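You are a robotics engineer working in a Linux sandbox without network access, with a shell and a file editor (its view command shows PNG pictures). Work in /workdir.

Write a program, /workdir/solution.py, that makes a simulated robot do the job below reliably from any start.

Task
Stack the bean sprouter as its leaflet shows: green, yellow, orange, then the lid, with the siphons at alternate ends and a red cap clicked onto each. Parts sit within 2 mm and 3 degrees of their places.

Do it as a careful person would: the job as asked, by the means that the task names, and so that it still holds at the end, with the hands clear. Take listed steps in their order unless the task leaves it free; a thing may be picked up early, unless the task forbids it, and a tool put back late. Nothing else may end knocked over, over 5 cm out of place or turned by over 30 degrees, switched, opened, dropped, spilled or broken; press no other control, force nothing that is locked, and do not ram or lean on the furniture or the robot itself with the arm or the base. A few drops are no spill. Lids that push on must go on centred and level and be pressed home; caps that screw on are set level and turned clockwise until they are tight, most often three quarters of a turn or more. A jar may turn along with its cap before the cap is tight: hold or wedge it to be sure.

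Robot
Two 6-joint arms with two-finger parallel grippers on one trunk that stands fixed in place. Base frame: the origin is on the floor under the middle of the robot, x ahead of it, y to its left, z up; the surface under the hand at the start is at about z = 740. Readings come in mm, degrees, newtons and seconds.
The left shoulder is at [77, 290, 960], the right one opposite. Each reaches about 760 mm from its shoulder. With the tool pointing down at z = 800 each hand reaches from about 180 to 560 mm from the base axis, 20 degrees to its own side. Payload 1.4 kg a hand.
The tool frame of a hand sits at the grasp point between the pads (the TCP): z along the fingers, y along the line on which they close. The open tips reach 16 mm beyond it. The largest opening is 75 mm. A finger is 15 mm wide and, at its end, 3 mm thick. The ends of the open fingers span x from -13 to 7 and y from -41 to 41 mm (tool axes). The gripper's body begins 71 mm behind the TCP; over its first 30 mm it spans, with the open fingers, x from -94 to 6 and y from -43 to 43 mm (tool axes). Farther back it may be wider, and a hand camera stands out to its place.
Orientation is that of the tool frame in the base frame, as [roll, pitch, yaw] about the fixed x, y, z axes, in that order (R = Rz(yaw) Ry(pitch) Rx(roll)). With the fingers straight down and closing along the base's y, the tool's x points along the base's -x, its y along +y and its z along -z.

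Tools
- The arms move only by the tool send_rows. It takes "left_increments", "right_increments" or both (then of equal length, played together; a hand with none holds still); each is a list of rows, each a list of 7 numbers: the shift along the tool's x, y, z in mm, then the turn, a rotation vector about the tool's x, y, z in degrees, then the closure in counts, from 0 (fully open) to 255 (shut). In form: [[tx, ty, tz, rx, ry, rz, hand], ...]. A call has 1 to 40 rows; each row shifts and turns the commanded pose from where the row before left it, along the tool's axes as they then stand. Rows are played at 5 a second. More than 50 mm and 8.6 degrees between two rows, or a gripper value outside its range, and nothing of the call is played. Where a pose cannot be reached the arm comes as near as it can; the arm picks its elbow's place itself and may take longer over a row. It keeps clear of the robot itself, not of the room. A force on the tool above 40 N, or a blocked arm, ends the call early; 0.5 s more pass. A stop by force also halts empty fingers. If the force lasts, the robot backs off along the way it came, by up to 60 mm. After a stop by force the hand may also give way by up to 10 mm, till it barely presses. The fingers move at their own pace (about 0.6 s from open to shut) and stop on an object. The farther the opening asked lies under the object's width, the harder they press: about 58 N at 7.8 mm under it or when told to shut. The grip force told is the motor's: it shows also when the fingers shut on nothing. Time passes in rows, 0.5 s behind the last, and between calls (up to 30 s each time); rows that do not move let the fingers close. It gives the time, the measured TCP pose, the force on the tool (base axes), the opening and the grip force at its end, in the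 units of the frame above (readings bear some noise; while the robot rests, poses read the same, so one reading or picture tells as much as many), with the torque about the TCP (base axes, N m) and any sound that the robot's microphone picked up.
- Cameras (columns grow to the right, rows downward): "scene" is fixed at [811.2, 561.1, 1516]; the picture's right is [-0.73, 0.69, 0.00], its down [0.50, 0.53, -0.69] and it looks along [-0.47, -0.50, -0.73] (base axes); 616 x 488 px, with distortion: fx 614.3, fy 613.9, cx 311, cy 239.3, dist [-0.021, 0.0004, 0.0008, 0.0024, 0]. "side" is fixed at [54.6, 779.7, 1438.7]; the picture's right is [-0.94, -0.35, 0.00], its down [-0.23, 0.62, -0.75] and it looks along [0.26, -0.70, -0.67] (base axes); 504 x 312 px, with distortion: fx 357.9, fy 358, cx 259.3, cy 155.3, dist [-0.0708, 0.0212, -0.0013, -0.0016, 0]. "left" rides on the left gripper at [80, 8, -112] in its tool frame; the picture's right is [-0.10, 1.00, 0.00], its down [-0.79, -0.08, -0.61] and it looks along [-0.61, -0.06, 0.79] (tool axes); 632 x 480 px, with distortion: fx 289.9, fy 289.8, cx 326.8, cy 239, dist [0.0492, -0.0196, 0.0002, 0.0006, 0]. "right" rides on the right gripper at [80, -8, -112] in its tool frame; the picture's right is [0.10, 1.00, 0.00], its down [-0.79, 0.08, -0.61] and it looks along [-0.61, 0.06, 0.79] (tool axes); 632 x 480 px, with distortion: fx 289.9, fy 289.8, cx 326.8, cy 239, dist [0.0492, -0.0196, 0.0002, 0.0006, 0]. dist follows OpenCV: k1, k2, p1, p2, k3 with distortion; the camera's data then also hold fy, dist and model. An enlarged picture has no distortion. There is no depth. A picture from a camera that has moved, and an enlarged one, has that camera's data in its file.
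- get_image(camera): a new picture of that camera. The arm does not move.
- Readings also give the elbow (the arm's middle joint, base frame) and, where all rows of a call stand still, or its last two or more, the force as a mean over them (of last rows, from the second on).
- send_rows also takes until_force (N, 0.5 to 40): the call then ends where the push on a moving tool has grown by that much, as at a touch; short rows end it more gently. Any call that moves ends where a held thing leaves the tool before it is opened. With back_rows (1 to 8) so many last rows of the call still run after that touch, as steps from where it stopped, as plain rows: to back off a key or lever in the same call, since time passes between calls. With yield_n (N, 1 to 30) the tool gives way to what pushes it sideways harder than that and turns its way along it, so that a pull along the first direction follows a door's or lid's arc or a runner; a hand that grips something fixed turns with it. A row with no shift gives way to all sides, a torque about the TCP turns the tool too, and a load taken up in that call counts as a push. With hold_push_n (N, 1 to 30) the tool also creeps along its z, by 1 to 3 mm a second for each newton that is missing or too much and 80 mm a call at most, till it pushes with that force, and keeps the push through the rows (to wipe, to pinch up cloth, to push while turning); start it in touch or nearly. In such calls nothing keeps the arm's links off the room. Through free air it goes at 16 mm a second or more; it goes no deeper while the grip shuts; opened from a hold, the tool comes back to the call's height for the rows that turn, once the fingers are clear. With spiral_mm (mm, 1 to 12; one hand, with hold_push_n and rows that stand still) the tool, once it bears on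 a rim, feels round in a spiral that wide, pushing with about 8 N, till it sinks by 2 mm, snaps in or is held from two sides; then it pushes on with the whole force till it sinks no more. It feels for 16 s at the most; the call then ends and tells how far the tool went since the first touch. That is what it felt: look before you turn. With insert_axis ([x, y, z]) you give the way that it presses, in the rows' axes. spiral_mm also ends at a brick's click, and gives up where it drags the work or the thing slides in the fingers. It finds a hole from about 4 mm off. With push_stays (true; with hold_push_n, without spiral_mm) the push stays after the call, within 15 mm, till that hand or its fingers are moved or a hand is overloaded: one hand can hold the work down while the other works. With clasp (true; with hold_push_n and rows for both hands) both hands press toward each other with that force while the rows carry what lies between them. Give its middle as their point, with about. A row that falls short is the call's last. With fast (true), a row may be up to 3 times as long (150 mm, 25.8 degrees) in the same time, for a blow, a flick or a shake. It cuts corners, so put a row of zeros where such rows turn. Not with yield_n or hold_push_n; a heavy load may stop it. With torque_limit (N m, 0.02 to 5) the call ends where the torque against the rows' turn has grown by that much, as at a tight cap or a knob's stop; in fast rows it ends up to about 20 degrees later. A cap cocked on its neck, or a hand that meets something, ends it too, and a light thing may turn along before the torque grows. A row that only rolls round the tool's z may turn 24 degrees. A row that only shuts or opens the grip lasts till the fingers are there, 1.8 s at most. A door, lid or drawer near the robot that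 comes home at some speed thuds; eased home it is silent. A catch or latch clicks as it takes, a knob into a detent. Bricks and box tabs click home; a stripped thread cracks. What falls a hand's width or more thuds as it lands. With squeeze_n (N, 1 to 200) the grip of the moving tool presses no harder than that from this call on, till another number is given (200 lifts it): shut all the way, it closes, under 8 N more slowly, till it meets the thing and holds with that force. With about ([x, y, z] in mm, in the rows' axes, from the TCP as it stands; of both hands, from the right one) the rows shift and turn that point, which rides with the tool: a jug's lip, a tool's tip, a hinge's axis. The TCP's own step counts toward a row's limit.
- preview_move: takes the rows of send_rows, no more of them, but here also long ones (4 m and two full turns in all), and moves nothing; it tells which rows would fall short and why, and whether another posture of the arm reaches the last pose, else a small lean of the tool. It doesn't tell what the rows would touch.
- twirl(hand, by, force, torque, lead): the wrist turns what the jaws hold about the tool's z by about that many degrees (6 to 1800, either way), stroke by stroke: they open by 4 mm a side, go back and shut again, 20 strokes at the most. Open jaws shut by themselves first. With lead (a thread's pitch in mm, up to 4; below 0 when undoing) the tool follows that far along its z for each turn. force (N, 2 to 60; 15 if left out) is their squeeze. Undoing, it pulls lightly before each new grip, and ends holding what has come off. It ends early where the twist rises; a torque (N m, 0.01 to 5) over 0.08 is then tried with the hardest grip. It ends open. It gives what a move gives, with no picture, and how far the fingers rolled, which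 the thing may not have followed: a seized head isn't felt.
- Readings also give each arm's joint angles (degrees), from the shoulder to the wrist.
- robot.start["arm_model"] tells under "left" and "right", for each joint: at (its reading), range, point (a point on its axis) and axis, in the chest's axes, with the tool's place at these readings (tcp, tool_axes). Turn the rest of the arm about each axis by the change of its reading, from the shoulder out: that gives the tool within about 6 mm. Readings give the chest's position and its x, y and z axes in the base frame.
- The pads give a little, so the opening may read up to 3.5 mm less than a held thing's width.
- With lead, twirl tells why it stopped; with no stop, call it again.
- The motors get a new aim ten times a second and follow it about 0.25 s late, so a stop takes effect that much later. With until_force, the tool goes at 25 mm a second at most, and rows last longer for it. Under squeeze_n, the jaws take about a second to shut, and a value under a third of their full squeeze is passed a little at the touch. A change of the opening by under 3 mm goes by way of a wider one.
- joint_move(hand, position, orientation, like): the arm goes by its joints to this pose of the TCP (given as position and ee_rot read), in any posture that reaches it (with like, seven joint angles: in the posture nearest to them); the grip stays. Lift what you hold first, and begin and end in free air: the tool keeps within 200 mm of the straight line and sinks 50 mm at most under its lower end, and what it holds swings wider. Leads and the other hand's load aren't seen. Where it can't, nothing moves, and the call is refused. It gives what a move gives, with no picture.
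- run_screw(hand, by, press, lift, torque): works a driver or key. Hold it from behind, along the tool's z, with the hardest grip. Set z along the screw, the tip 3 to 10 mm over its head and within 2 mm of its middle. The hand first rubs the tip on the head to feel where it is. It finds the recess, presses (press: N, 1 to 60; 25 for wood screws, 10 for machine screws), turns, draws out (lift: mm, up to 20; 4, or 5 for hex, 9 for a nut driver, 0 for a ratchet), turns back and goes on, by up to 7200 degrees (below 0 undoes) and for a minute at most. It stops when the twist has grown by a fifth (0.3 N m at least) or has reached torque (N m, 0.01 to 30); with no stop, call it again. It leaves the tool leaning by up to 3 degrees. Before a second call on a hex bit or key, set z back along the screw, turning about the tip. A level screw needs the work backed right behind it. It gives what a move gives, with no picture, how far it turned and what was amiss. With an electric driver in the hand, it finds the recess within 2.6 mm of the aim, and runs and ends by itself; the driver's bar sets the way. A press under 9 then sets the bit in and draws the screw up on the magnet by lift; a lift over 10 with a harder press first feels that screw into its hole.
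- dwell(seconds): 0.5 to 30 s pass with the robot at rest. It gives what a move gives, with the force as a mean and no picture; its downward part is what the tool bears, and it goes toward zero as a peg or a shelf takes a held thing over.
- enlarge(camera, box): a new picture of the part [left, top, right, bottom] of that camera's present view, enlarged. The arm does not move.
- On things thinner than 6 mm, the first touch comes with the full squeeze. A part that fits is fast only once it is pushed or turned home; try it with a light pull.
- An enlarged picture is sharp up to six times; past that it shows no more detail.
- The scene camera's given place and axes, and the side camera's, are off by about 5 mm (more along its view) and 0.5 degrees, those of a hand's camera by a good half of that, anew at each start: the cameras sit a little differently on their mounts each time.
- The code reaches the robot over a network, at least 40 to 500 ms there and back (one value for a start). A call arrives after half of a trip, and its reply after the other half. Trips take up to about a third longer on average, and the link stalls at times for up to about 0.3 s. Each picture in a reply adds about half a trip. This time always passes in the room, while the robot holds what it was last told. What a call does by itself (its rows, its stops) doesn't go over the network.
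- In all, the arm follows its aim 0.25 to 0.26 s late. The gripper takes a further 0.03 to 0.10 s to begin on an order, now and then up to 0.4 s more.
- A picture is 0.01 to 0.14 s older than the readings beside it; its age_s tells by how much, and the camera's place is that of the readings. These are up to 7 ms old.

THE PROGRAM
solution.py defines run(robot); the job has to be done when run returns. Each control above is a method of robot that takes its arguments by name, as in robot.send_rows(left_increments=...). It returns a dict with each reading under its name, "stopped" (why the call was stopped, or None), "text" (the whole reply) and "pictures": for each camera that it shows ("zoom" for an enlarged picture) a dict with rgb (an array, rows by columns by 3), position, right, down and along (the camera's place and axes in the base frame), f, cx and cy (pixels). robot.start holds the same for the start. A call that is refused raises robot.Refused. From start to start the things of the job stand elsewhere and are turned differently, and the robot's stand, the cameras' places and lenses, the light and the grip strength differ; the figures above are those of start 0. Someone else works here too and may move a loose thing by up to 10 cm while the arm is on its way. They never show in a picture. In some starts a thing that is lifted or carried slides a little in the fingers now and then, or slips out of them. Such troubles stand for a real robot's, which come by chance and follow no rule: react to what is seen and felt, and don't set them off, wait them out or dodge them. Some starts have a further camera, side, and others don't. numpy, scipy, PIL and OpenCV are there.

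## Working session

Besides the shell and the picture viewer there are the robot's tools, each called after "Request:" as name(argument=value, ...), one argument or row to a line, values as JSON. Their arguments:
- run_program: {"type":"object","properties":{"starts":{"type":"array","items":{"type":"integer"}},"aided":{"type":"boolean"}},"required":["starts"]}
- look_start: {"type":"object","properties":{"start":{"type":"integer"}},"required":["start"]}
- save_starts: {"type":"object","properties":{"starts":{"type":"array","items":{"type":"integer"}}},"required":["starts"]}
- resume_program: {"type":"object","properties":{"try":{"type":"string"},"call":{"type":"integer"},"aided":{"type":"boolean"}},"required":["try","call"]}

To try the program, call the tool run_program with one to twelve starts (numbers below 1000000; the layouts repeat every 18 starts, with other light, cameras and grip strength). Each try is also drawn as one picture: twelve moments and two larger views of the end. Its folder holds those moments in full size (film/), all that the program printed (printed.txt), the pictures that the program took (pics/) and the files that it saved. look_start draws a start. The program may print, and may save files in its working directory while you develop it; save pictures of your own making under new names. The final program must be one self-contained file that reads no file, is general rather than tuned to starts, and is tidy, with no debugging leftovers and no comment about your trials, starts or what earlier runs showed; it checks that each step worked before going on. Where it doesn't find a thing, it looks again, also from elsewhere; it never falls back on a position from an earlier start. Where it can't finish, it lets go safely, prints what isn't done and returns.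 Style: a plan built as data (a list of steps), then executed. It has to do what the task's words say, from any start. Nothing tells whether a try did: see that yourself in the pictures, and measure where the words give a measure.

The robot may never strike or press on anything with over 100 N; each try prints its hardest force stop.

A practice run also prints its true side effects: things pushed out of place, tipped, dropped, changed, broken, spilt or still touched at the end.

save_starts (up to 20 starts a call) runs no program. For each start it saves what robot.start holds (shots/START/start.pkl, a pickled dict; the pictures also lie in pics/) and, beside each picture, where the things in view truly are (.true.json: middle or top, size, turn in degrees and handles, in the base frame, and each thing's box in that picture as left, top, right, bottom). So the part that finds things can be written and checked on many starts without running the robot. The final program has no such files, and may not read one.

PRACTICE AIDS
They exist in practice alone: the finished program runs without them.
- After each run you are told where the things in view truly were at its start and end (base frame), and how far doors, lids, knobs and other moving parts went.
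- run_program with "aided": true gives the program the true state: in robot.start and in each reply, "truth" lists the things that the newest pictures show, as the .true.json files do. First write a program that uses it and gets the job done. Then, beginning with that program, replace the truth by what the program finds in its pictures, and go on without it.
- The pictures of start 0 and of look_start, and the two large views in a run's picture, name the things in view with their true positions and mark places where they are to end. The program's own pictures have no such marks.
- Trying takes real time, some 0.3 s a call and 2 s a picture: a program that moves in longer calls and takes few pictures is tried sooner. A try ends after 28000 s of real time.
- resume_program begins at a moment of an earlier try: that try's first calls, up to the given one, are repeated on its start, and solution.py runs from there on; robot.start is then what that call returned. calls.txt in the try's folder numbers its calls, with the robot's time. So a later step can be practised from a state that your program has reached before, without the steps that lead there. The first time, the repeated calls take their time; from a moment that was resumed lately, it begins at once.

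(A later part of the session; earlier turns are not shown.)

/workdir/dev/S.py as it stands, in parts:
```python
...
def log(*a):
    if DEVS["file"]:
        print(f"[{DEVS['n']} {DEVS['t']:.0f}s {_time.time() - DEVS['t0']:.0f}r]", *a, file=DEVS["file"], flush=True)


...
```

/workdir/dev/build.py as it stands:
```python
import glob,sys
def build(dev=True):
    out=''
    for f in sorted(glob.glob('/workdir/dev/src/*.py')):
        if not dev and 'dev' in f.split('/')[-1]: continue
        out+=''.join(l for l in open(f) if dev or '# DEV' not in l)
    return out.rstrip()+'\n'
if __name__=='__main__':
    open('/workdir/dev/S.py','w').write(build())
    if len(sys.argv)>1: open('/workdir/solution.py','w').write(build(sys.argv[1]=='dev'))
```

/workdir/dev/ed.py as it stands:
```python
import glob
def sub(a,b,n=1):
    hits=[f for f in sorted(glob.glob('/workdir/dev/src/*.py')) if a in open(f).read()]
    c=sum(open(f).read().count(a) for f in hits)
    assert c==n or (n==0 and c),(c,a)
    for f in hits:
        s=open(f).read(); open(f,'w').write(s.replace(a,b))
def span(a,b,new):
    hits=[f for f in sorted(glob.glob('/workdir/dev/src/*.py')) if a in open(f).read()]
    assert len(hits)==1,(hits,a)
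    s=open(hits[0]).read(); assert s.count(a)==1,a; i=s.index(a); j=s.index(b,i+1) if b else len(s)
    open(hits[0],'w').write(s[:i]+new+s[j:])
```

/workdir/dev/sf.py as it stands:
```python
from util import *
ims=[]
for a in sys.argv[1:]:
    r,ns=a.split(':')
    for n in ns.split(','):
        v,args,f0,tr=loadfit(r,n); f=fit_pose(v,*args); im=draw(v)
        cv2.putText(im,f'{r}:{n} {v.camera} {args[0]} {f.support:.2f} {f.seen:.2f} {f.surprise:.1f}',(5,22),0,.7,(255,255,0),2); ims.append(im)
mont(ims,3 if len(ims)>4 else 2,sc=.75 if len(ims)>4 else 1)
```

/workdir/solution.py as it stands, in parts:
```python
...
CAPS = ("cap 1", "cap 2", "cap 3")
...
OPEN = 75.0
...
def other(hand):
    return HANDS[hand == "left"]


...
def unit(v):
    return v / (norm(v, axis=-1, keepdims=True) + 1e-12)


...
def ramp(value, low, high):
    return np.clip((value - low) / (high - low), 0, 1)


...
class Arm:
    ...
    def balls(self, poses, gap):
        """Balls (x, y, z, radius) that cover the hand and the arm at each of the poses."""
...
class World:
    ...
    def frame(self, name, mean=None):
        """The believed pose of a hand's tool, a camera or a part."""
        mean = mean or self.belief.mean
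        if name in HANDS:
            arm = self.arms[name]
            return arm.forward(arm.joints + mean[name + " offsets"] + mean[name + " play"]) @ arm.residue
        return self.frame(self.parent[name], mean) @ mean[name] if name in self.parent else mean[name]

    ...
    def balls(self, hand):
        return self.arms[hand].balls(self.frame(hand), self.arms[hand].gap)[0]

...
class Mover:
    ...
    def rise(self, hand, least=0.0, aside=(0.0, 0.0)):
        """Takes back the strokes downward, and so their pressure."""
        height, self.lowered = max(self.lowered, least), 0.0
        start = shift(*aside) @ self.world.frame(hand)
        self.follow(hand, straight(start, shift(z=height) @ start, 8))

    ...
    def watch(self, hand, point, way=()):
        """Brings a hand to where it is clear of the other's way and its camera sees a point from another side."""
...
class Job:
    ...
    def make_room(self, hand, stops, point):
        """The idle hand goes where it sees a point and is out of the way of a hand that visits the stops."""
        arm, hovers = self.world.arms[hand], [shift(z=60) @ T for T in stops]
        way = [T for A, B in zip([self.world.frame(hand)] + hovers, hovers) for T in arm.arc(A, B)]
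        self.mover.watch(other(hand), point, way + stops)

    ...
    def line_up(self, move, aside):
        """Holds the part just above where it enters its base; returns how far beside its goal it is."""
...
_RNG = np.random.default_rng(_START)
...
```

```bash
cd /workdir && cp dev/final_049.py solution.py; cd dev; ./lg 51_164 0 2000 "fit|watch|loosened|route|rows|reconsid|siphon|leaflet|grasp miss" | sed -e 's/ true \[/ T[/g' -e 's/ q \[.*//' -e 's/tilt 0 err \[[^]]*\]//g' | grep -v "^[0-9]* miss" | cut -c1-175
```

```text
33 MOVE green left cost 1.7 base dish grasp [4.1 53.5 36] lean 20
73 enter [-0.4 0 3.2 0.3 -0.1 -0.2] relerr [0.3 -0.2 0.2]
79 sits green [0.5 0.4 0.4] [0.3 -0.6] T[550 111 800] 176  T[550 111 763] 176 
83 sits green [0.6 0 0] [0.3 -0.6] T[550 111 800] 176  T[550 111 763] 176 
83 stack green [0.4 -0.5] t[0 0] e[0.4 -0.5]
83 PRINT green on dish: 0.6 mm and 0 degrees off
86 MOVE cap 2 left cost 2.9 base green grasp [0.8 1.3 23] lean 0
145 enter [-0.1 -0.4 6.2 -0.2 0 0] relerr [-1 -0.4 0.6]
152 sits green [0.6 0 0.1] [0.4 0.1] T[550 111 800] 176  T[550 111 763] 176 
156 sits green [0.4 0 0] [0.3 -0.1] T[550 111 800] 176  T[550 111 763] 176 
156 stack green [0.4 0] t[0 0] e[0.4 0]
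156 PRINT cap on green: clicked
162 MOVE yellow right cost 4.7 base green grasp [-6.3 -53.5 34.2] lean 40
212 enter [0.8 0.8 4.4 0.1 -0.2 -0.1] relerr [-0.4 -0.4 0.4]
217 enter [0.6 0.4 1.4 0 -0.4 -0.1] relerr [-0.5 0.2 0.4]
223 sits yellow [0.5 0.4 0.6] [0.7 0.1] T[551 111 836] -4  T[550 111 800] 176 
227 sits yellow [0.6 0 0.1] [0.5 0] T[551 111 836] -4  T[550 111 800] 176 
227 stack green [0.4 -0.2] t[0 0] e[0.4 -0.2] yellow [1 -0.1] t[1 0] e[0 -0.1]
227 PRINT yellow on green: 0.6 mm and 0.1 degrees off
230 MOVE cap 1 left cost 4.3 base yellow grasp [-4.6 2.6 21.2] lean 30
298 enter [1.8 0.4 9.9 0 -0.2 0] relerr [2.5 0 0.4]
308 sits yellow [0.3 0.1 0.2] [0.1 -0.3] T[551 111 836] -4  T[551 111 800] 176 
312 sits yellow [0.1 0 0.1] [0.1 0] T[551 111 836] -4  T[551 111 800] 176 
312 stack green [0.4 -0.3] t[1 0] e[-0.6 -0.3] yellow [0.6 -0.3] t[1 0] e[-0.4 -0.3]
312 PRINT cap on yellow: clicked
315 MOVE orange left cost 3.1 base yellow grasp [5.3 53.5 35.2] lean 30
384 enter [-0.4 -1.5 4.3 0.2 0.3 -0.1] relerr [0 1.6 -0.7]
389 enter [0 -2.2 0.2 0.2 0.3 0] relerr [-0.3 2.3 -0.8]
408 enter [-0.5 1.6 6.9 0.1 0.1 -0.3] relerr [0.9 2.5 -1.1]
413 enter [-0.7 2.1 5.9 0.2 -0.3 -0.3] relerr [1.2 2 -2.1]
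433 enter [-0.3 1.5 6.4 0.1 -0.2 -0.1] relerr [0.9 2.6 -1.6]
438 enter [-0.4 1.3 6 0.3 -0.2 0] relerr [0.9 2.8 -1]
462 enter [0.6 0.7 6.3 -0.1 -0.1 0.4] relerr [-0.1 3.3 -1.7]
467 enter [-1 0.6 5.6 0.1 -0.2 0.4] relerr [0.6 3.4 -0.4]
487 enter [0.5 0.3 6.1 0.2 -0.2 0.2] relerr [1.1 2.8 -1.9]
492 enter [-1.7 0.3 5.4 0.3 -0.2 0.3] relerr [1.3 3.7 -1.6]
514 enter [-0.8 0.6 6.5 -0.1 -0.1 0.2] relerr [1.3 3.2 -1.5]
519 enter [-3.1 0.5 6.1 -0.1 -0.1 0.6] relerr [1.6 3.1 -1.9]
536 enter [-1.3 1 6.9 0.1 0.2 -0.1] relerr [0.6 1.7 -1.1]
541 enter [-1.9 0.3 6.3 0.4 -0.2 -0.2] relerr [0.5 3.4 -1.7]
559 enter [-1.1 0.3 6.2 0.1 -0.3 0.2] relerr [0.8 3.5 -1.8]
564 enter [-2.6 2.3 5.9 0.3 -0.3 0] relerr [1.1 2.4 -2.1]
595 enter [-1.9 3.5 6.7 0.1 -0.3 -0.2] relerr [-0.8 0.1 -1.3]
616 enter [0.5 0.4 6 0.3 -0.2 0] relerr [1.1 3.5 -2]
621 enter [-2.6 4.4 6.6 0.4 -0.3 0.2] relerr [-0.2 0.2 -1.4]
645 enter [0.2 -0.8 3.8 0 -0.3 0.2] relerr [-0.5 0.5 -0.2]
650 enter [0.4 -1.3 0.1 0 -0.4 0.1] relerr [-0.7 1 -0.8]
656 sits orange [2.4 1.1 0.4] [-0.2 2] T[552 109 872] 176  T[552 109 836] -4 
660 sits orange [0.7 0 0.2] [-0.7 -0.5] T[552 109 872] 176  T[552 109 836] -4 
660 stack green [0.6 -0.6] t[1 -1] e[-0.4 0.4] yellow [1.2 -1] t[1 -2] e[0.2 1] orange [0.6 -1.1] t[1 -2] e[-0.4 0.9]
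660 PRINT orange on yellow: 0.7 mm and 0.2 degrees off
663 MOVE cap 3 left cost 3.4 base orange grasp [0 4.1 22] lean 20
726 enter [0.5 -0.3 7.2 -0.1 -0.1 0] relerr [0.5 0.7 -0.3]
733 sits orange [0.9 0.5 0.1] [-0.9 -0.2] T[552 109 872] 176  T[552 109 836] -4 
737 sits orange [0.7 0 0] [-0.7 -0.2] T[552 109 872] 176  T[552 109 836] -4 
737 stack green [0.6 -0.7] t[1 -1] e[-0.4 0.3] yellow [1 -0.8] t[1 -2] e[0 1.2] orange [0.3 -0.7] t[1 -2] e[-0.7 1.3]
737 PRINT cap on orange: clicked
740 MOVE lid right cost 5.6 base None grasp [-1.5 0 32] lean 0
766 MOVE lid left cost 2.9 base orange grasp [-5.3 0 30.2] lean 30
807 enter [0.4 0.9 2.8 0.5 -0.1 0.3] relerr [0.2 0.9 -0.2]
821 enter [0.4 0.5 2.4 0.3 0.3 0.1] relerr [0.3 0.7 -0.6]
827 sits lid [0.2 0.1 0] [0.2 -0.3] T[552 109 902] 177  T[552 109 872] 177 
831 sits lid [0.3 0 0] [0.1 -0.5] T[552 109 902] 177  T[552 109 872] 177 
831 stack green [0.5 -0.6] t[1 -1] e[-0.5 0.4] yellow [1.1 -0.9] t[1 -2] e[0.1 1.1] orange [1 -0.8] t[1 -2] e[0 1.2] lid [1.1 -1] t[1 -2] e[0.1 1]
834 MOVE lid left cost 2.9 base orange grasp [-5.3 0 30.2] lean 30
864 enter [0.2 0.4 3.1 0 0.3 0.3] relerr [-0.3 -0.4 0.1]
870 sits lid [0.4 0.2 0.2] [-0.3 0.1] T[552 109 902] 177  T[552 109 872] 177 
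874 sits lid [0.5 0 0.2] [-0.2 0.2] T[552 109 902] 177  T[552 109 872] 177 
874 stack green [0.6 -0.7] t[1 -1] e[-0.4 0.3] yellow [1.1 -1] t[1 -2] e[0.1 1] orange [1 -1.1] t[1 -2] e[0 0.9] lid [0.8 -0.7] t[1 -2] e[-0.2 1.3]
874 PRINT lid on orange: 0.5 mm and 0.2 degrees off
```

```bash
cd /workdir/dev; ./lg 51_164 345 390 "watch|route|reconsid" | sed -e 's/ true \[/ T[/g' -e 's/ q \[.*//' -e 's/ sc [0-9.]* / /' | cut -c1-150 | tail -62
```

```text
372 fit#562 right yellow sup 0.85 seen 0.59 sur 0.4 d [0 0 -0.2 0 0 0] T[551 111 836] -4 tilt 0 err [6.2 -10.5 0.3]
372 fit#563 right orange sup 0.66 seen 0.79 sur 1 d [0.2 -0.1 -0.2 0 -0.1 0] T[550 111 883] 176 tilt 0 err [7.1 -10 0.1]
372 fit#564 side yellow sup 0.90 seen 0.47 sur 0.2 d [-0.2 -0.7 0.5 0 0 0] T[551 111 836] -4 tilt 0 err [6 -11.2 1]
372 fit#565 side orange sup 0.68 seen 0.39 sur 0.5 d [-0.2 -1 -0.5 0 0 0] T[550 111 883] 176 tilt 0 err [7.5 -9 -0.4]
372 fit#566 left orange sup 0.73 seen 0.56 sur 0 d [-0.1 0 -0.1 0 0 0] T[550 111 883] 176 tilt 0 err [7.3 -9.8 0.1]
372 fit#567 right yellow sup 0.87 seen 0.59 sur 0.2 d [0 0 0 0.1 0.1 -0.1] T[551 111 836] -4 tilt 0 err [6.2 -10.5 0.5]
372 fit#568 right yellow sup 0.87 seen 0.59 sur 0.2 d [-0.1 0 0.1 0.1 0 -0.1] T[551 111 836] -4 tilt 0 err [6.2 -10.6 0.6]
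372 fit#569 right orange sup 0.74 seen 0.79 sur 0.5 d [0.2 0.1 -0.2 0 -0.3 0] T[550 111 883] 176 tilt 0 err [7.1 -9.9 -0.1]
372 fit#570 right orange sup 0.75 seen 0.79 sur 0.5 d [-0.5 -2.8 -1 -0.1 -0.1 0.2] T[550 111 883] 176 tilt 0 err [8 -7.1 -0.8]
372 fit#571 side orange sup 0.81 seen 0.39 sur 0.6 d [-0.4 -1.9 -0.8 -0.2 0 0] T[550 111 883] 176 tilt 0 err [7.8 -8 -0.7]
372 fit#572 side orange sup 0.90 seen 0.39 sur 0.4 d [0 -2.2 -0.2 -0.7 -0.4 0.3] T[550 111 883] 176 tilt 0 err [7.6 -7.9 -0.1]
372 loosened left offsets side orange
372 fit#573 left orange sup 0.72 seen 0.56 sur 0.1 d [0 0 0 0 0 0] T[550 111 883] 176 tilt 0 err [7.6 -8.7 -0.3]
372 fit#574 right yellow sup 0.86 seen 0.59 sur 0.3 d [0.1 0.1 -0.1 0 0 0] T[551 111 836] -4 tilt 0 err [6.3 -10.4 0.4]
372 fit#575 right orange sup 0.69 seen 0.80 sur 0.9 d [0.3 1.3 0.5 0.2 0 0] T[550 111 883] 176 tilt 0 err [7.2 -9.9 0.2]
372 fit#576 side yellow sup 0.90 seen 0.47 sur 0.2 d [-0.2 -0.7 0.5 0 0 0] T[551 111 836] -4 tilt 0 err [6 -11.2 1]
372 fit#577 side orange sup 0.71 seen 0.39 sur 0.5 d [-0.2 -1.2 -0.8 0 0 0] T[550 111 883] 176 tilt 0 err [7.7 -8.4 -0.7]
372 loosened vote 0.03
372 miss [-0.5 -1 10.6 -0.1 0 -0.1] relerr [1.2 1 -0.4]
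373 rows left 10 [543.4 59.1 893.3] F [-2.4 1.9 -1.7] gap 2.5 
374 rows left 10 [545.1 59.8 896.2] F [2.6 -1.1 -0.6] gap 2.5 
375 rows left 10 [544.3 58.8 896.3] F [2.5 -1.8 -0.7] gap 2.5 
379 fit#578 left orange sup 0.73 seen 0.56 sur 0.1 d [0 0 0 0 0 0] T[549 109 885] 176 tilt 1 err [7.4 -8.9 -0.2]
379 fit#579 right yellow sup 0.87 seen 0.59 sur 0.5 d [-0.2 -0.2 -0.3 0 0.1 0] T[551 111 836] -4 tilt 0 err [5.9 -10.7 0.2]
379 fit#580 right orange sup 0.82 seen 0.79 sur 1 d [-0.6 -2.1 -0.2 0.1 -0.1 0] T[549 109 885] 176 tilt 1 err [8.2 -6.9 -0.4]
379 fit#581 side yellow sup 0.87 seen 0.48 sur 0.3 d [-0.2 -0.9 0.6 0 0 0] T[551 111 836] -4 tilt 0 err [5.9 -11.4 1.1]
379 fit#582 side orange sup 0.73 seen 0.39 sur 0.7 d [0.5 2.6 1.4 -0.1 0 0] T[549 109 885] 176 tilt 1 err [7 -10.2 1.4]
379 fit#583 left orange sup 0.74 seen 0.56 sur 0 d [0 0 0 0 0 0] T[549 109 885] 176 tilt 1 err [7.6 -8 0]
379 fit#584 right orange sup 0.81 seen 0.79 sur 0.4 d [-0.3 -0.9 -0.4 0.2 -0.1 -0.1] T[549 109 885] 176 tilt 1 err [8.1 -7.1 -0.4]
379 fit#585 right orange sup 0.81 seen 0.79 sur 0.2 d [-0.3 -0.8 -0.4 0.2 -0.1 -0.1] T[549 109 885] 176 tilt 1 err [8 -7.1 -0.4]
379 fit#586 side orange sup 0.74 seen 0.40 sur 0.7 d [-0.7 -1.2 -0.9 -0.2 0.1 0] T[549 109 885] 176 tilt 1 err [8.4 -6.9 -0.9]
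379 fit#587 side orange sup 0.83 seen 0.39 sur 0.6 d [0.7 3.7 2 -0.5 0.7 0.1] T[549 109 885] 176 tilt 1 err [6.4 -11.8 2]
379 loosened left offsets side orange
379 loosened orange side orange
379 fit#588 left orange sup 0.74 seen 0.56 sur 1.1 d [-0.3 -0.4 -0.4 0.7 -0.6 -0.3] T[549 109 885] 176 tilt 1 err [7.4 -9.5 0.6]
379 fit#589 right yellow sup 0.87 seen 0.59 sur 0.4 d [-0.1 -0.2 0 0 0 0] T[551 111 836] -4 tilt 0 err [6.1 -10.7 0.5]
379 fit#590 right orange sup 0.78 seen 0.79 sur 1.6 d [-0.8 -3.2 -1.2 -0.1 -0.3 0.1] T[549 109 885] 176 tilt 1 err [8.2 -7 -0.5]
379 fit#591 side yellow sup 0.87 seen 0.47 sur 0.3 d [-0.2 -0.8 0.6 0 0 0] T[551 111 836] -4 tilt 0 err [6 -11.3 1.1]
379 fit#592 side orange sup 0.71 seen 0.39 sur 0.7 d [0.5 2.7 1.7 -0.1 0 0] T[549 109 885] 176 tilt 1 err [6.7 -11 1.8]
379 loosened vote -0.04
379 miss [0 -0.3 12.5 0.3 0.3 0.1] relerr [1.5 2.5 -0.5]
380 rows left 4 [544.5 59.3 887.4] F [-0.7 1.1 -0.4] gap 2.5 
384 fit#593 left orange sup 0.70 seen 0.48 sur 0.6 d [-0.2 0 -0.1 0 0 0] T[550 110 877] 176 tilt 1 err [7.1 -8.6 -1]
384 fit#594 right yellow sup 0.86 seen 0.59 sur 0.6 d [0 -0.8 0.3 0 0 0.1] T[550 110 836] -4 tilt 0 err [7.1 -10.3 0.8]
384 fit#595 right orange sup 0.87 seen 0.71 sur 1.4 d [-0.5 -1.6 0.7 0 0.1 -0.1] T[550 110 877] 176 tilt 1 err [7.6 -7.1 -0.2]
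384 fit#596 side yellow sup 0.82 seen 0.47 sur 1 d [-0.5 -2.3 1.4 0.1 0 0.1] T[550 110 836] -4 tilt 0 err [6.5 -11.9 1.9]
384 fit#597 side orange sup 0.93 seen 0.40 sur 1.2 d [0.7 3.3 1.8 -0.1 -0.1 0] T[550 110 877] 176 tilt 1 err [6.3 -11.1 1.6]
384 fit#598 left orange sup 0.78 seen 0.49 sur 0.7 d [-1.8 0.8 -0.9 0.2 0.4 -0.4] T[550 110 877] 176 tilt 1 err [8.7 -9.1 -1.1]
384 fit#599 side yellow sup 0.84 seen 0.47 sur 0.3 d [-0.4 -1.4 0.6 0.1 0 0.2] T[550 110 836] -4 tilt 0 err [6.6 -11.4 1.1]
384 enter [-0.4 -1.5 4.3 0.2 0.3 -0.1] relerr [0 1.6 -0.7]
385 rows left 1 [544.2 59.7 883.5] F [1.4 -1.6 0.5] gap 2.5 
389 fit#600 left orange sup 0.70 seen 0.48 sur 0.9 d [-0.2 0 -0.1 -0.1 0 0] T[550 110 873] 176 tilt 1 err [7 -8 -0.2]
389 fit#601 right yellow sup 0.70 seen 0.49 sur 0.7 d [0.3 -0.8 -0.3 0 0 -0.1] T[550 110 836] -4 tilt 0 err [7.4 -10.7 0.2]
389 fit#602 right orange sup 0.90 seen 0.71 sur 0.7 d [-0.2 -1.1 -0.2 0.1 0 -0.1] T[550 110 873] 176 tilt 1 err [7.1 -6.9 -0.4]
389 fit#603 side yellow sup 0.63 seen 0.43 sur 0.6 d [-0.5 -1.6 1 0 0 0] T[550 110 836] -4 tilt 0 err [6.5 -11.6 1.5]
389 fit#604 side orange sup 0.96 seen 0.32 sur 1.2 d [0.6 3.4 1.8 -0.1 -0.1 0] T[550 110 873] 176 tilt 1 err [5.8 -11 1.7]
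389 fit#605 left orange sup 0.78 seen 0.49 sur 0.7 d [-1.8 0.8 -0.8 0.2 0.4 -0.4] T[550 110 873] 176 tilt 1 err [8.3 -8.8 -1.1]
389 fit#606 right yellow sup 0.70 seen 0.51 sur 0.2 d [0 -0.1 -0.1 0.1 0 0] T[550 110 836] -4 tilt 0 err [7 -10.5 0.4]
389 fit#607 right yellow sup 0.73 seen 0.52 sur 0.3 d [0 -0.1 0 0.1 0 0] T[550 110 836] -4 tilt 0 err [6.9 -10.5 0.5]
389 fit#608 side yellow sup 0.60 seen 0.46 sur 0.3 d [-0.4 -1.6 0.4 0 0 0] T[550 110 836] -4 tilt 0 err [6.5 -11.9 0.9]
389 enter [0 -2.2 0.2 0.2 0.3 0] relerr [-0.3 2.3 -0.8]
390 rows left 2 [546.1 57.7 896.2] F [-1.5 2.5 -2.1] gap 2.5 
```

```bash
cd /workdir/dev; grep -n "def mont" -A8 util.py | grep -n "imwrite\|save"; head -12 util.py; python3 sf.py 51_164:579,580,581,582,586,578; ./lg 51_164 400 413 "watch|route|reconsid|rows" | sed -e 's/ true \[/ T[/g' -e 's/ sc [0-9.]* / /' -e 's/ d \[[^]]*\]//' | cut -c1-120 | head -24
```

```text
5:16-    cv2.imwrite('/workdir/'+f,cv2.resize(M,None,fx=sc,fy=sc,interpolation=cv2.INTER_AREA)[...,::-1])
import sys; sys.path.insert(0,'/workdir/dev')
import pickle, json, glob, time
from S import *
import base
np.set_printoptions(precision=2,suppress=True,linewidth=200)
def draw(v,k=1,im=None):
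    if im is None: im=cv2.resize(v.rgb.astype(np.uint8),None,fx=k,fy=k,interpolation=cv2.INTER_CUBIC)
    px,n,o,hit,free=v.debug[:5]
    for p,h,f in zip(px,hit,free):
        if f: cv2.circle(im,tuple(((p+.5)*k-.5).round().astype(int)),1,(0,255,255) if h else (255,0,255),-1)
    return im
def mont(ims,n,f='pics/a.png',sc=1):
403 fit#624 left orange sup 0.73 seen 0.56 sur 0.1 T[549 106 884] 175 tilt 0 err [7.3 -7.5 -0.2]
403 fit#625 right yellow sup 0.86 seen 0.59 sur 0.3 T[550 110 836] -4 tilt 0 err [6.8 -10.5 0.5]
403 fit#626 right orange sup 0.75 seen 0.79 sur 0.5 T[549 106 884] 175 tilt 0 err [8.1 -7 -0.3]
403 fit#627 side yellow sup 0.80 seen 0.47 sur 0.4 T[550 110 836] -4 tilt 0 err [6.6 -11.6 1.3]
403 fit#628 side orange sup 0.78 seen 0.39 sur 0.8 T[549 106 884] 175 tilt 0 err [7.4 -8.8 0.6]
403 fit#629 left orange sup 0.74 seen 0.56 sur 0 T[549 106 884] 175 tilt 0 err [7.7 -7.7 -0.1]
403 fit#630 right orange sup 0.74 seen 0.79 sur 0.2 T[549 106 884] 175 tilt 0 err [8.1 -7 -0.4]
403 fit#631 right orange sup 0.75 seen 0.79 sur 0.1 T[549 106 884] 175 tilt 0 err [8.1 -7 -0.4]
403 fit#632 side yellow sup 0.80 seen 0.47 sur 0.3 T[550 110 836] -4 tilt 0 err [7 -10.3 0.2]
403 fit#633 side orange sup 0.69 seen 0.39 sur 0.9 T[549 106 884] 175 tilt 0 err [6.2 -11.9 2.3]
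403 fit#634 side orange sup 0.81 seen 0.39 sur 0.8 T[549 106 884] 175 tilt 0 err [6.3 -12.1 1.9]
403 miss [-0.3 1.1 11.3 -0.2 0 -0.1] relerr [0.8 2.9 -0.7]
408 fit#635 left orange sup 0.73 seen 0.56 sur 0.2 T[549 106 880] 175 tilt 0 err [7.5 -6.9 -1]
408 fit#636 right yellow sup 0.89 seen 0.46 sur 0.5 T[550 110 836] -4 tilt 0 err [6.9 -10.7 0.4]
408 fit#637 right orange sup 0.76 seen 0.80 sur 1.4 T[549 106 880] 175 tilt 0 err [7.1 -9.7 0]
408 fit#638 side yellow sup 0.73 seen 0.38 sur 0.3 T[550 110 836] -4 tilt 0 err [6.6 -11.9 1.4]
408 fit#639 side orange sup 0.70 seen 0.40 sur 1 T[549 106 880] 175 tilt 0 err [7.7 -8.6 -0.2]
408 fit#640 left orange sup 0.72 seen 0.56 sur 0 T[549 106 880] 175 tilt 0 err [7.9 -8 -0.6]
408 fit#641 right orange sup 0.77 seen 0.79 sur 0.5 T[549 106 880] 175 tilt 0 err [7 -9.8 0.1]
408 fit#642 right orange sup 0.70 seen 0.79 sur 0.5 T[549 106 880] 175 tilt 0 err [6.9 -10.5 1]
408 fit#643 side yellow sup 0.68 seen 0.36 sur 0.2 T[550 110 836] -4 tilt 0 err [6.8 -11.4 0.7]
408 fit#644 side orange sup 0.78 seen 0.40 sur 0.2 T[549 106 880] 175 tilt 0 err [8 -7.6 -0.4]
408 fit#645 side orange sup 0.85 seen 0.41 sur 0.7 T[549 106 880] 175 tilt 0 err [7 -12 0.1]
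408 loosened left offsets side orange
```

View /workdir/pics/a.png

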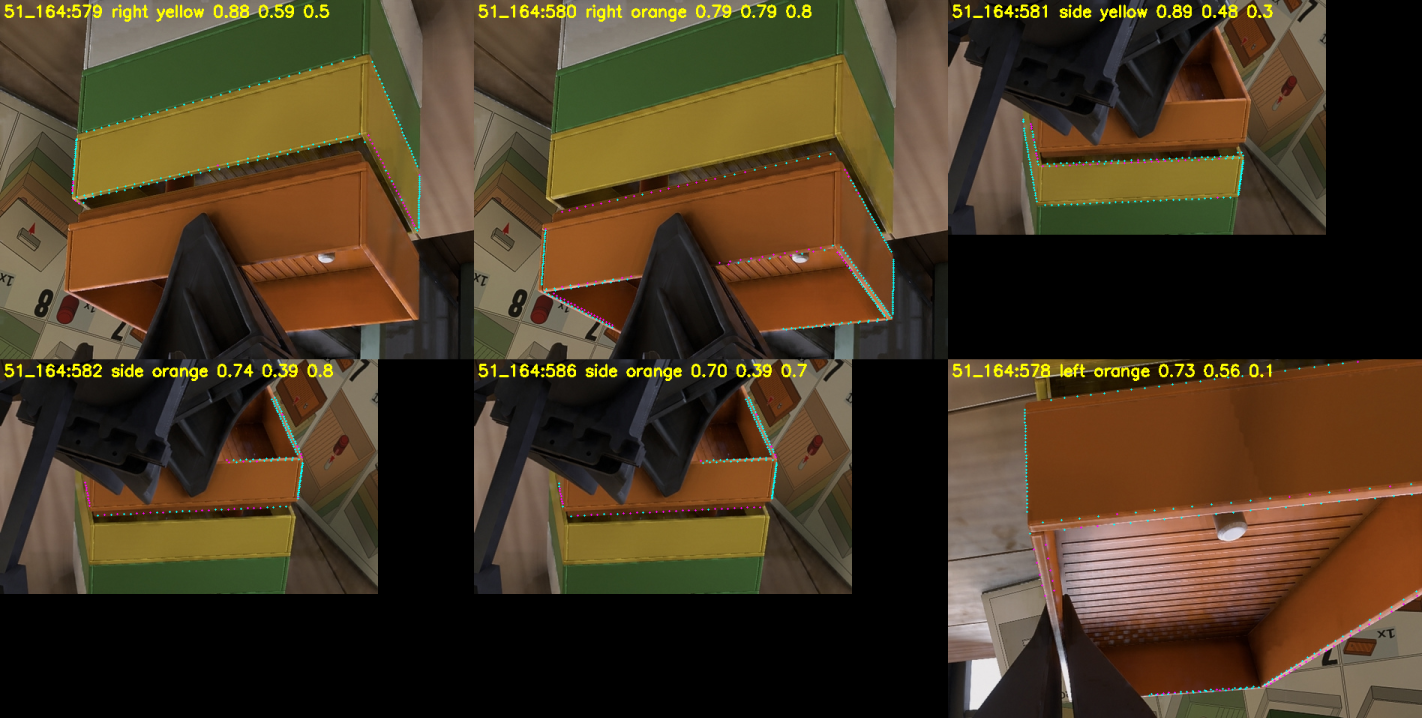

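```bash
cd /workdir/dev; sed -n '/^def fit_pose/,/^def [a-z_]*(/p' src/20_vision.py | head -90
```

```text
def fit_pose(view, kind, guess, doubt, start, reach, blocks=(), balls=np.zeros((0, 4)), state=()):
    """Fits the edges within reach mm of start, for a part expected at guess with the covariance doubt."""
    edges = {"cap": lambda eye: round_edges(eye, CAP_PROFILE),
             "siphon": lambda eye: round_edges(eye, SIPHON_PROFILE, SIPHON * (1, 1, 0)),
             "fingers": finger_edges}.get(kind, lambda eye: box_edges(eye, kind, *state))
    small = kind in ("cap", "siphon")
    prior = np.linalg.inv(doubt + 1e-6 * np.eye(6))
    scale = view.scale(apply(start, (0, 0, TOP.get(kind, 0))))
    widest = float(np.clip(reach * scale, 6, 90))
    stages = [("rough", width) for width in (widest, widest / 1.5, widest / 2.2) if width > 18]
    stages += [("search", min(widest, 18)), ("search", 6), ("fine", 2.5), ("fine", 2.5)]
    T = start
    for stage, width in stages:
        local = inv(view.pose) @ T
        points, tangents, outward, outline, weights = edges(inv(local)[:3, 3])
        pixels = view.pixels(apply(local, points))
        flow = np.stack([view.pixels(apply(local, points + 0.1 * e)) - pixels for e in np.eye(3)], -1) * 10
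        normals = unit(np.einsum("nij,nj->ni", flow, tangents))[:, ::-1] * (1, -1)
        normals *= np.sign(np.einsum("ni,nij,nj->n", normals, flow, outward))[:, None]
        push = np.einsum("ni,nij->nj", normals, flow)
        J = np.hstack([push, np.radians(np.cross(points, push))])
        steps = np.linspace(-width, width, 41) if stage == "rough" else np.arange(-int(2 * width), 2 * width + 0.1) / 2
        glossy = (kind == "cap") & (points[:, 2] == TOP["cap"])
        scores, free = edge_scores(view, kind, pixels, normals, outline, glossy, steps, stage != "rough")
        seen = free[:, len(steps) // 2] & in_sight(view.pose[:3, 3], apply(T, points), blocks, balls)
        if seen.mean() < 0.08:
            return Fit(T, np.zeros((6, 6)), 0.0, 0.0, 0.0)
        drift, step, counted = to_vector(inv(guess) @ T), np.zeros(6), np.where(outline, 1.0, 0.5)
        if stage == "search":
            step = likeliest_step((scores * free)[seen], counted[seen], steps, J[seen], prior, drift)
        else:
            offset, clarity = nearest_edges(scores, free, steps)
            noise = max(math.hypot(1.2, scale * (0.15 if small else 0.8)), width / 2.5)
            for tolerance in (0.8, 0.5, 0.3, 0.25, 0.2):
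                w = weights * clarity * seen / (1 + ((offset - J @ step) / (tolerance * width)) ** 2) / noise ** 2
                information = J.T @ (w[:, None] * J)
                step = np.linalg.solve(information + prior, J.T @ (w * offset) - prior @ drift)
        T = T @ from_vector(step)
    hit = (np.abs(offset - J @ step) < max(0.8, (0.35 if small else 0.55) * scale ** 0.75)) & (clarity > 0.2)
    view.debug = (pixels, normals, offset, hit, seen, points, outline, offset - J @ step, push)  # DEV
    support = (counted * hit)[seen].sum() / max(counted[seen].sum(), 1.0)
    return Fit(T, information, support, seen.mean(), math.sqrt(drift @ prior @ drift))


def plan_view(view, image, z, yaw=0.0):
```

```bash
cd /workdir/dev; sed -n '/    def make_room/,/    def pick/p' src/80_job.py; grep -n "def ramp" -A3 src/*.py | cut -d: -f3- ; grep -n "^import\|^from" src/00_head.py | tr '\n' ' '; grep -n "\.watch(" src/*.py | cut -c1-150; python3 - <<'E'
import glob,re,collections
C=collections.Counter(); big=[]
for f in sorted(glob.glob('/workdir/runs/03[3-9]_*/log.txt')):
    if int(f.split('start')[1].split('/')[0])>999: continue
    cur=None;n=0;prev=''
    for l in open(f):
        if ' MOVE ' in l or 'PRINT' in l:
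            if cur and n: C[n]+=1
            cur=' MOVE ' in l and 'MOVE cap' not in l; n=0
        if '] miss' in l: prev='miss'
        if '] enter' in l and prev=='miss': n+=1; prev=''
print(sorted(C.items()))
E
```

```text
    def make_room(self, hand, stops, point):
        """The idle hand goes where it sees a point and is out of the way of a hand that visits the stops."""
        arm, hovers = self.world.arms[hand], [shift(z=60) @ T for T in stops]
        way = [T for A, B in zip([self.world.frame(hand)] + hovers, hovers) for T in arm.arc(A, B)]
        self.mover.watch(other(hand), point, way + stops)

    def pick(self, move):
def ramp(value, low, high):
src/10_geometry.py-89-    return np.clip((value - low) / (high - low), 0, 1)
src/10_geometry.py-90-
src/10_geometry.py-91-
10:import copy 11:import itertools 12:import math 13:from collections import namedtuple 15:import cv2 16:import numpy as np 17:from numpy.linalg import norm 18:from scipy import ndimage 19:from scipy.spatial.distance import cdist 20:from scipy.spatial.transform import Rotation src/80_job.py:25:                    self.mover.watch(hands[0], point)
src/80_job.py:95:        self.mover.watch(other(hand), point, way + stops)
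[(1, 211), (2, 33), (3, 3), (4, 3)]
```

```bash
cd /workdir/dev && python3 - <<'E'
from ed import sub
sub('import copy\n','import contextlib\nimport copy\n')
sub('''    def watch(self, hand, point, way=()):''','''    def watch(self, hand, point, way=(), elsewhere=False):''')
sub('''        others = world.arms[partner].balls([world.frame(partner), *way], OPEN)
''','''        if elsewhere:
            cost += 300 * ramp(unit(rays) @ unit(rays[0]), 0.8, 1)
        others = world.arms[partner].balls([world.frame(partner), *way], OPEN)
''')
sub('''    def make_room(self, hand, stops, point):''','''    def make_room(self, hand, stops, point, elsewhere=False):''')
sub('''self.mover.watch(other(hand), point, way + stops)''','''self.mover.watch(other(hand), point, way + stops, elsewhere)''')
sub('''            self.mover.rise(hand)
            start = self.line_up(move, aside)
''','''            self.mover.rise(hand)
            if name not in CAPS and count % 3 == 2:
                with contextlib.suppress(Blocked):
                    self.make_room(hand, [tool], middle, elsewhere=True)
            start = self.line_up(move, aside)
''')
sub('''    if 1000 <= _START < 2000 and count == 0:''','''    if 8000 <= _START < 9000 and count < 2 and move.name not in CAPS:
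        return unit(_RNG.normal(size=2)) * 4.5
    if 1000 <= _START < 2000 and count == 0:''')
E
python3 build.py dev && cd .. && python3 -m py_compile solution.py && echo ok
```

```text
ok
```

Request:
run_program(
  starts=[164,8000,8005],
  aided=true,
)

```text
start 164: the program ran to its end; ended at 843 s after 727 calls; force stops 0; side effects: none; picture: runs/052_start164/film.png
truly, at the start (base frame, mm): sprouter drip dish middle [550.0, 111.0, 763.0], turned 176.0 degrees; green seed tray middle [401.0, 333.0, 762.0], turned 97.0 degrees; yellow seed tray middle [622.0, -164.0, 762.0], turned -5.0 degrees; orange seed tray middle [565.0, 273.0, 762.0], turned 82.0 degrees; sprouter lid middle [446.0, -177.0, 756.0], turned -91.0 degrees; siphon cap middle [434.0, 47.0, 750.0], turned 173.0 degrees; siphon cap middle [351.0, 177.0, 750.0], turned 21.0 degrees; siphon cap middle [462.0, -6.0, 750.0], turned -63.0 degrees; cone disc middle [364.0, -375.0, 771.0], turned -90.0 degrees; cone disc middle [454.0, -375.0, 771.0], turned -90.0 degrees
truly, at the end (base frame, mm): sprouter drip dish middle [550.0, 111.0, 763.0], turned 176.0 degrees; green seed tray middle [551.0, 111.0, 800.0], turned 176.0 degrees; yellow seed tray middle [551.0, 110.0, 836.0], turned -4.0 degrees; orange seed tray middle [550.0, 111.0, 872.0], turned 176.0 degrees; sprouter lid middle [550.0, 111.0, 902.0], turned -4.0 degrees; siphon cap middle [509.0, 114.0, 801.0], turned 18.0 degrees; siphon cap middle [509.0, 114.0, 873.0], turned 105.0 degrees; siphon cap middle [593.0, 108.0, 837.0], turned -68.0 degrees; sprouter leaflet middle [805.0, 164.0, 873.0], turned -78.0 degrees; red sealing ring middle [554.0, -370.0, 761.0], turned -90.0 degrees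; cone disc middle [454.0, -375.0, 771.0], turned -90.0 degrees; cone disc middle [364.0, -375.0, 771.0], turned -90.0 degrees
green on dish: 0.4 mm and 0.1 degrees off
cap on green: clicked
yellow on green: 0.4 mm and 0.1 degrees off
cap on yellow: clicked
orange on yellow: 0.2 mm and 0.1 degrees off
cap on orange: clicked
lid on orange: 0.9 mm and 0.2 degrees off
The sprouter is stacked.

start 8000: the program ran to its end; ended at 861 s after 677 calls; force stops 0; side effects: none; picture: runs/052_start8000/film.png
truly, at the start (base frame, mm): sprouter drip dish middle [449.0, 173.0, 763.0], turned -104.0 degrees; green seed tray middle [214.0, 423.0, 762.0], turned 79.0 degrees; yellow seed tray middle [435.0, -130.0, 762.0], turned -147.0 degrees; orange seed tray middle [414.0, 382.0, 762.0], turned 32.0 degrees; sprouter lid middle [230.0, -25.0, 756.0], turned 100.0 degrees; siphon cap middle [238.0, 224.0, 750.0], turned -39.0 degrees; siphon cap middle [233.0, 124.0, 750.0], turned 172.0 degrees; siphon cap middle [227.0, 179.0, 750.0], turned -49.0 degrees; sprouter leaflet middle [648.0, 178.0, 873.0], turned -89.0 degrees; cone disc middle [304.0, -325.0, 771.0], turned -90.0 degrees; cone disc middle [214.0, -325.0, 771.0], turned -90.0 degrees; red sealing ring middle [404.0, -320.0, 761.0], turned -90.0 degrees; cone disc middle [304.0, -420.0, 771.0], turned -90.0 degrees; cone disc middle [214.0, -420.0, 771.0], turned -90.0 degrees; drying board middle [314.0, -420.0, 760.0], turned -90.0 degrees
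truly, at the end (base frame, mm): sprouter drip dish middle [449.0, 173.0, 763.0], turned -102.0 degrees; green seed tray middle [449.0, 173.0, 800.0], turned 78.0 degrees; yellow seed tray middle [448.0, 173.0, 836.0], turned -102.0 degrees; orange seed tray middle [448.0, 173.0, 872.0], turned 78.0 degrees; sprouter lid middle [448.0, 173.0, 902.0], turned -102.0 degrees; siphon cap middle [456.0, 214.0, 873.0], turned -94.0 degrees; siphon cap middle [457.0, 214.0, 801.0], turned 157.0 degrees; siphon cap middle [440.0, 131.0, 837.0], turned 105.0 degrees; sprouter leaflet middle [648.0, 178.0, 873.0], turned -89.0 degrees; red sealing ring middle [404.0, -320.0, 761.0], turned -90.0 degrees; cone disc middle [304.0, -325.0, 771.0], turned -90.0 degrees
green on dish: 0.2 mm and 0.4 degrees off
cap onto green: cap 1 not seen where expected
cap on green: clicked
yellow on green: 0.1 mm and 0.2 degrees off
cap on yellow: clicked
orange on yellow: 0.2 mm and 0.1 degrees off
cap on orange: clicked
lid on orange: 0.4 mm and 0.1 degrees off
The sprouter is stacked.

start 8005: the program ran to its end; ended at 634 s after 629 calls; force stops 0; side effects: none; picture: runs/052_start8005/film.png
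truly, at the start (base frame, mm): sprouter drip dish middle [424.0, 198.0, 763.0], turned 3.0 degrees; green seed tray middle [313.0, 397.0, 762.0], turned -68.0 degrees; yellow seed tray middle [563.0, 27.0, 762.0], turned -92.0 degrees; orange seed tray middle [533.0, 368.0, 762.0], turned 11.0 degrees; sprouter lid middle [366.0, -115.0, 756.0], turned -174.0 degrees; siphon cap middle [373.0, 94.0, 750.0], turned -35.0 degrees; siphon cap middle [273.0, 196.0, 750.0], turned -123.0 degrees; siphon cap middle [430.0, 46.0, 750.0], turned 149.0 degrees; cone disc middle [314.0, -275.0, 771.0], turned -90.0 degrees; cone disc middle [404.0, -275.0, 771.0], turned -90.0 degrees; cone disc middle [314.0, -370.0, 771.0], turned -90.0 degrees; red sealing ring middle [504.0, -270.0, 761.0], turned -90.0 degrees; cone disc middle [404.0, -370.0, 771.0], turned -90.0 degrees; sprouter leaflet middle [744.0, 203.0, 873.0], turned -88.0 degrees; drying board middle [414.0, -370.0, 760.0], turned -90.0 degrees
truly, at the end (base frame, mm): sprouter drip dish middle [424.0, 196.0, 763.0], turned 5.0 degrees; green seed tray middle [425.0, 196.0, 800.0], turned 5.0 degrees; yellow seed tray middle [425.0, 196.0, 836.0], turned -175.0 degrees; orange seed tray middle [424.0, 196.0, 872.0], turned 5.0 degrees; sprouter lid middle [424.0, 195.0, 902.0], turned -175.0 degrees; sprouter leaflet middle [744.0, 203.0, 873.0], turned -88.0 degrees
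green on dish: 0.3 mm and 0.2 degrees off
cap on green: clicked
yellow on green: 0.2 mm and 0.4 degrees off
cap on yellow: clicked
orange on yellow: 0.4 mm and 0.2 degrees off
cap on orange: clicked
lid on orange: 0.8 mm and 0.0 degrees off
The sprouter is stacked.
```

```bash
cd /workdir/dev; ./fmax 52; for r in 164 8000 8005; do echo "== $r"; ./lg 52_$r 0 2000 "fit|loosened|route|rows|reconsid|siphon|leaflet|miss|sits|stack|PRINT" | awk '/MOVE/{c=($3=="cap"); if(!c) printf "\n%s: ",$3; next} !c&&/watch/{printf "W "} !c&&/enter/{printf "z%s(%s,%s) ",$5,$10,$11}' | tr -d '['; echo; done
```

```text
164:10 8000:12 8005:15 
== 164

green: W W z3.9(-0.5,-0.9) z3(0,-1.2) 
yellow: W W z1.6(0.1,-0.5) 
yellow: W W z1.8(0.5,0.1) 
orange: W W z6.6(0.9,2.7) z6.5(0,1.9) z5.8(1.2,5.3) z5.6(2.5,4.2) W z3.5(0.5,0.2) 
lid: W W z1.9(0.3,0) 
lid: W W z2.6(0.8,0.3) 
lid: W W z1.6(-0.4,0.4) 
== 8000

green: W W z6.8(-0.1,-0.7) z7.3(-0.8,-0.1) W z1.7(-0.1,-0.1) 
yellow: W W z7.3(0.7,0.2) z7.1(0.6,0.1) W z1.7(0,1.1) 
orange: W W z6.2(-1.1,1.8) z8.4(0.8,-0.6) W z1.2(0.7,-0.1) 
lid: W W z5.8(-0.6,-0.4) z7.8(-0.5,-0.1) W z1.5(0.2,0.5) 
lid: W W z8.3(-0.7,0.1) z8(-0.8,0.6) W z2(0.4,0.4) 
== 8005

green: W W z6.7(-0.2,-0.1) z8(-1,-0.2) W z1.8(-0.1,-0.8) 
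yellow: W W z7(0.2,0.5) z6.9(-0.3,0.2) W z2.3(0.2,0.2) 
orange: W W z5.6(-0.5,-0.6) z5.2(-0.7,-0.4) W z0.9(-0.7,-0.3) 
lid: W W z8.1(0.1,0.1) z8.1(-0.2,0.4) W z2.5(0.5,0.4) z3(-0.4,0.3) 
```

```bash
cd /workdir/dev && python3 - <<'E'
from ed import sub
sub('''            if name not in CAPS and count % 3 == 2:
''','''            if name not in CAPS and count % 3 == 2:
                # Close parallel edges can be taken for each other from one side, and told apart from another.
''')
E
cd .. && python3 dev/build.py final && python3 -m py_compile solution.py && awk 'length>120' solution.py | wc -l; grep -c "DEV\|truth\| open(\|sabotage\|fumble" solution.py; cp solution.py dev/final_053.py; rm -rf dev/src_ctx11; cp -r dev/src dev/src_ctx11; diff dev/final_049.py solution.py
```

```text
0
0
9a10
> import contextlib
1451c1452
<     def watch(self, hand, point, way=()):
---
>     def watch(self, hand, point, way=(), elsewhere=False):
1461a1463,1464
>         if elsewhere:
>             cost += 300 * ramp(unit(rays) @ unit(rays[0]), 0.8, 1)
1748c1751
<     def make_room(self, hand, stops, point):
---
>     def make_room(self, hand, stops, point, elsewhere=False):
1752c1755
<         self.mover.watch(other(hand), point, way + stops)
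---
>         self.mover.watch(other(hand), point, way + stops, elsewhere)
1837a1841,1844
>             if name not in CAPS and count % 3 == 2:
>                 # Close parallel edges can be taken for each other from one side, and told apart from another.
>                 with contextlib.suppress(Blocked):
>                     self.make_room(hand, [tool], middle, elsewhere=True)
```

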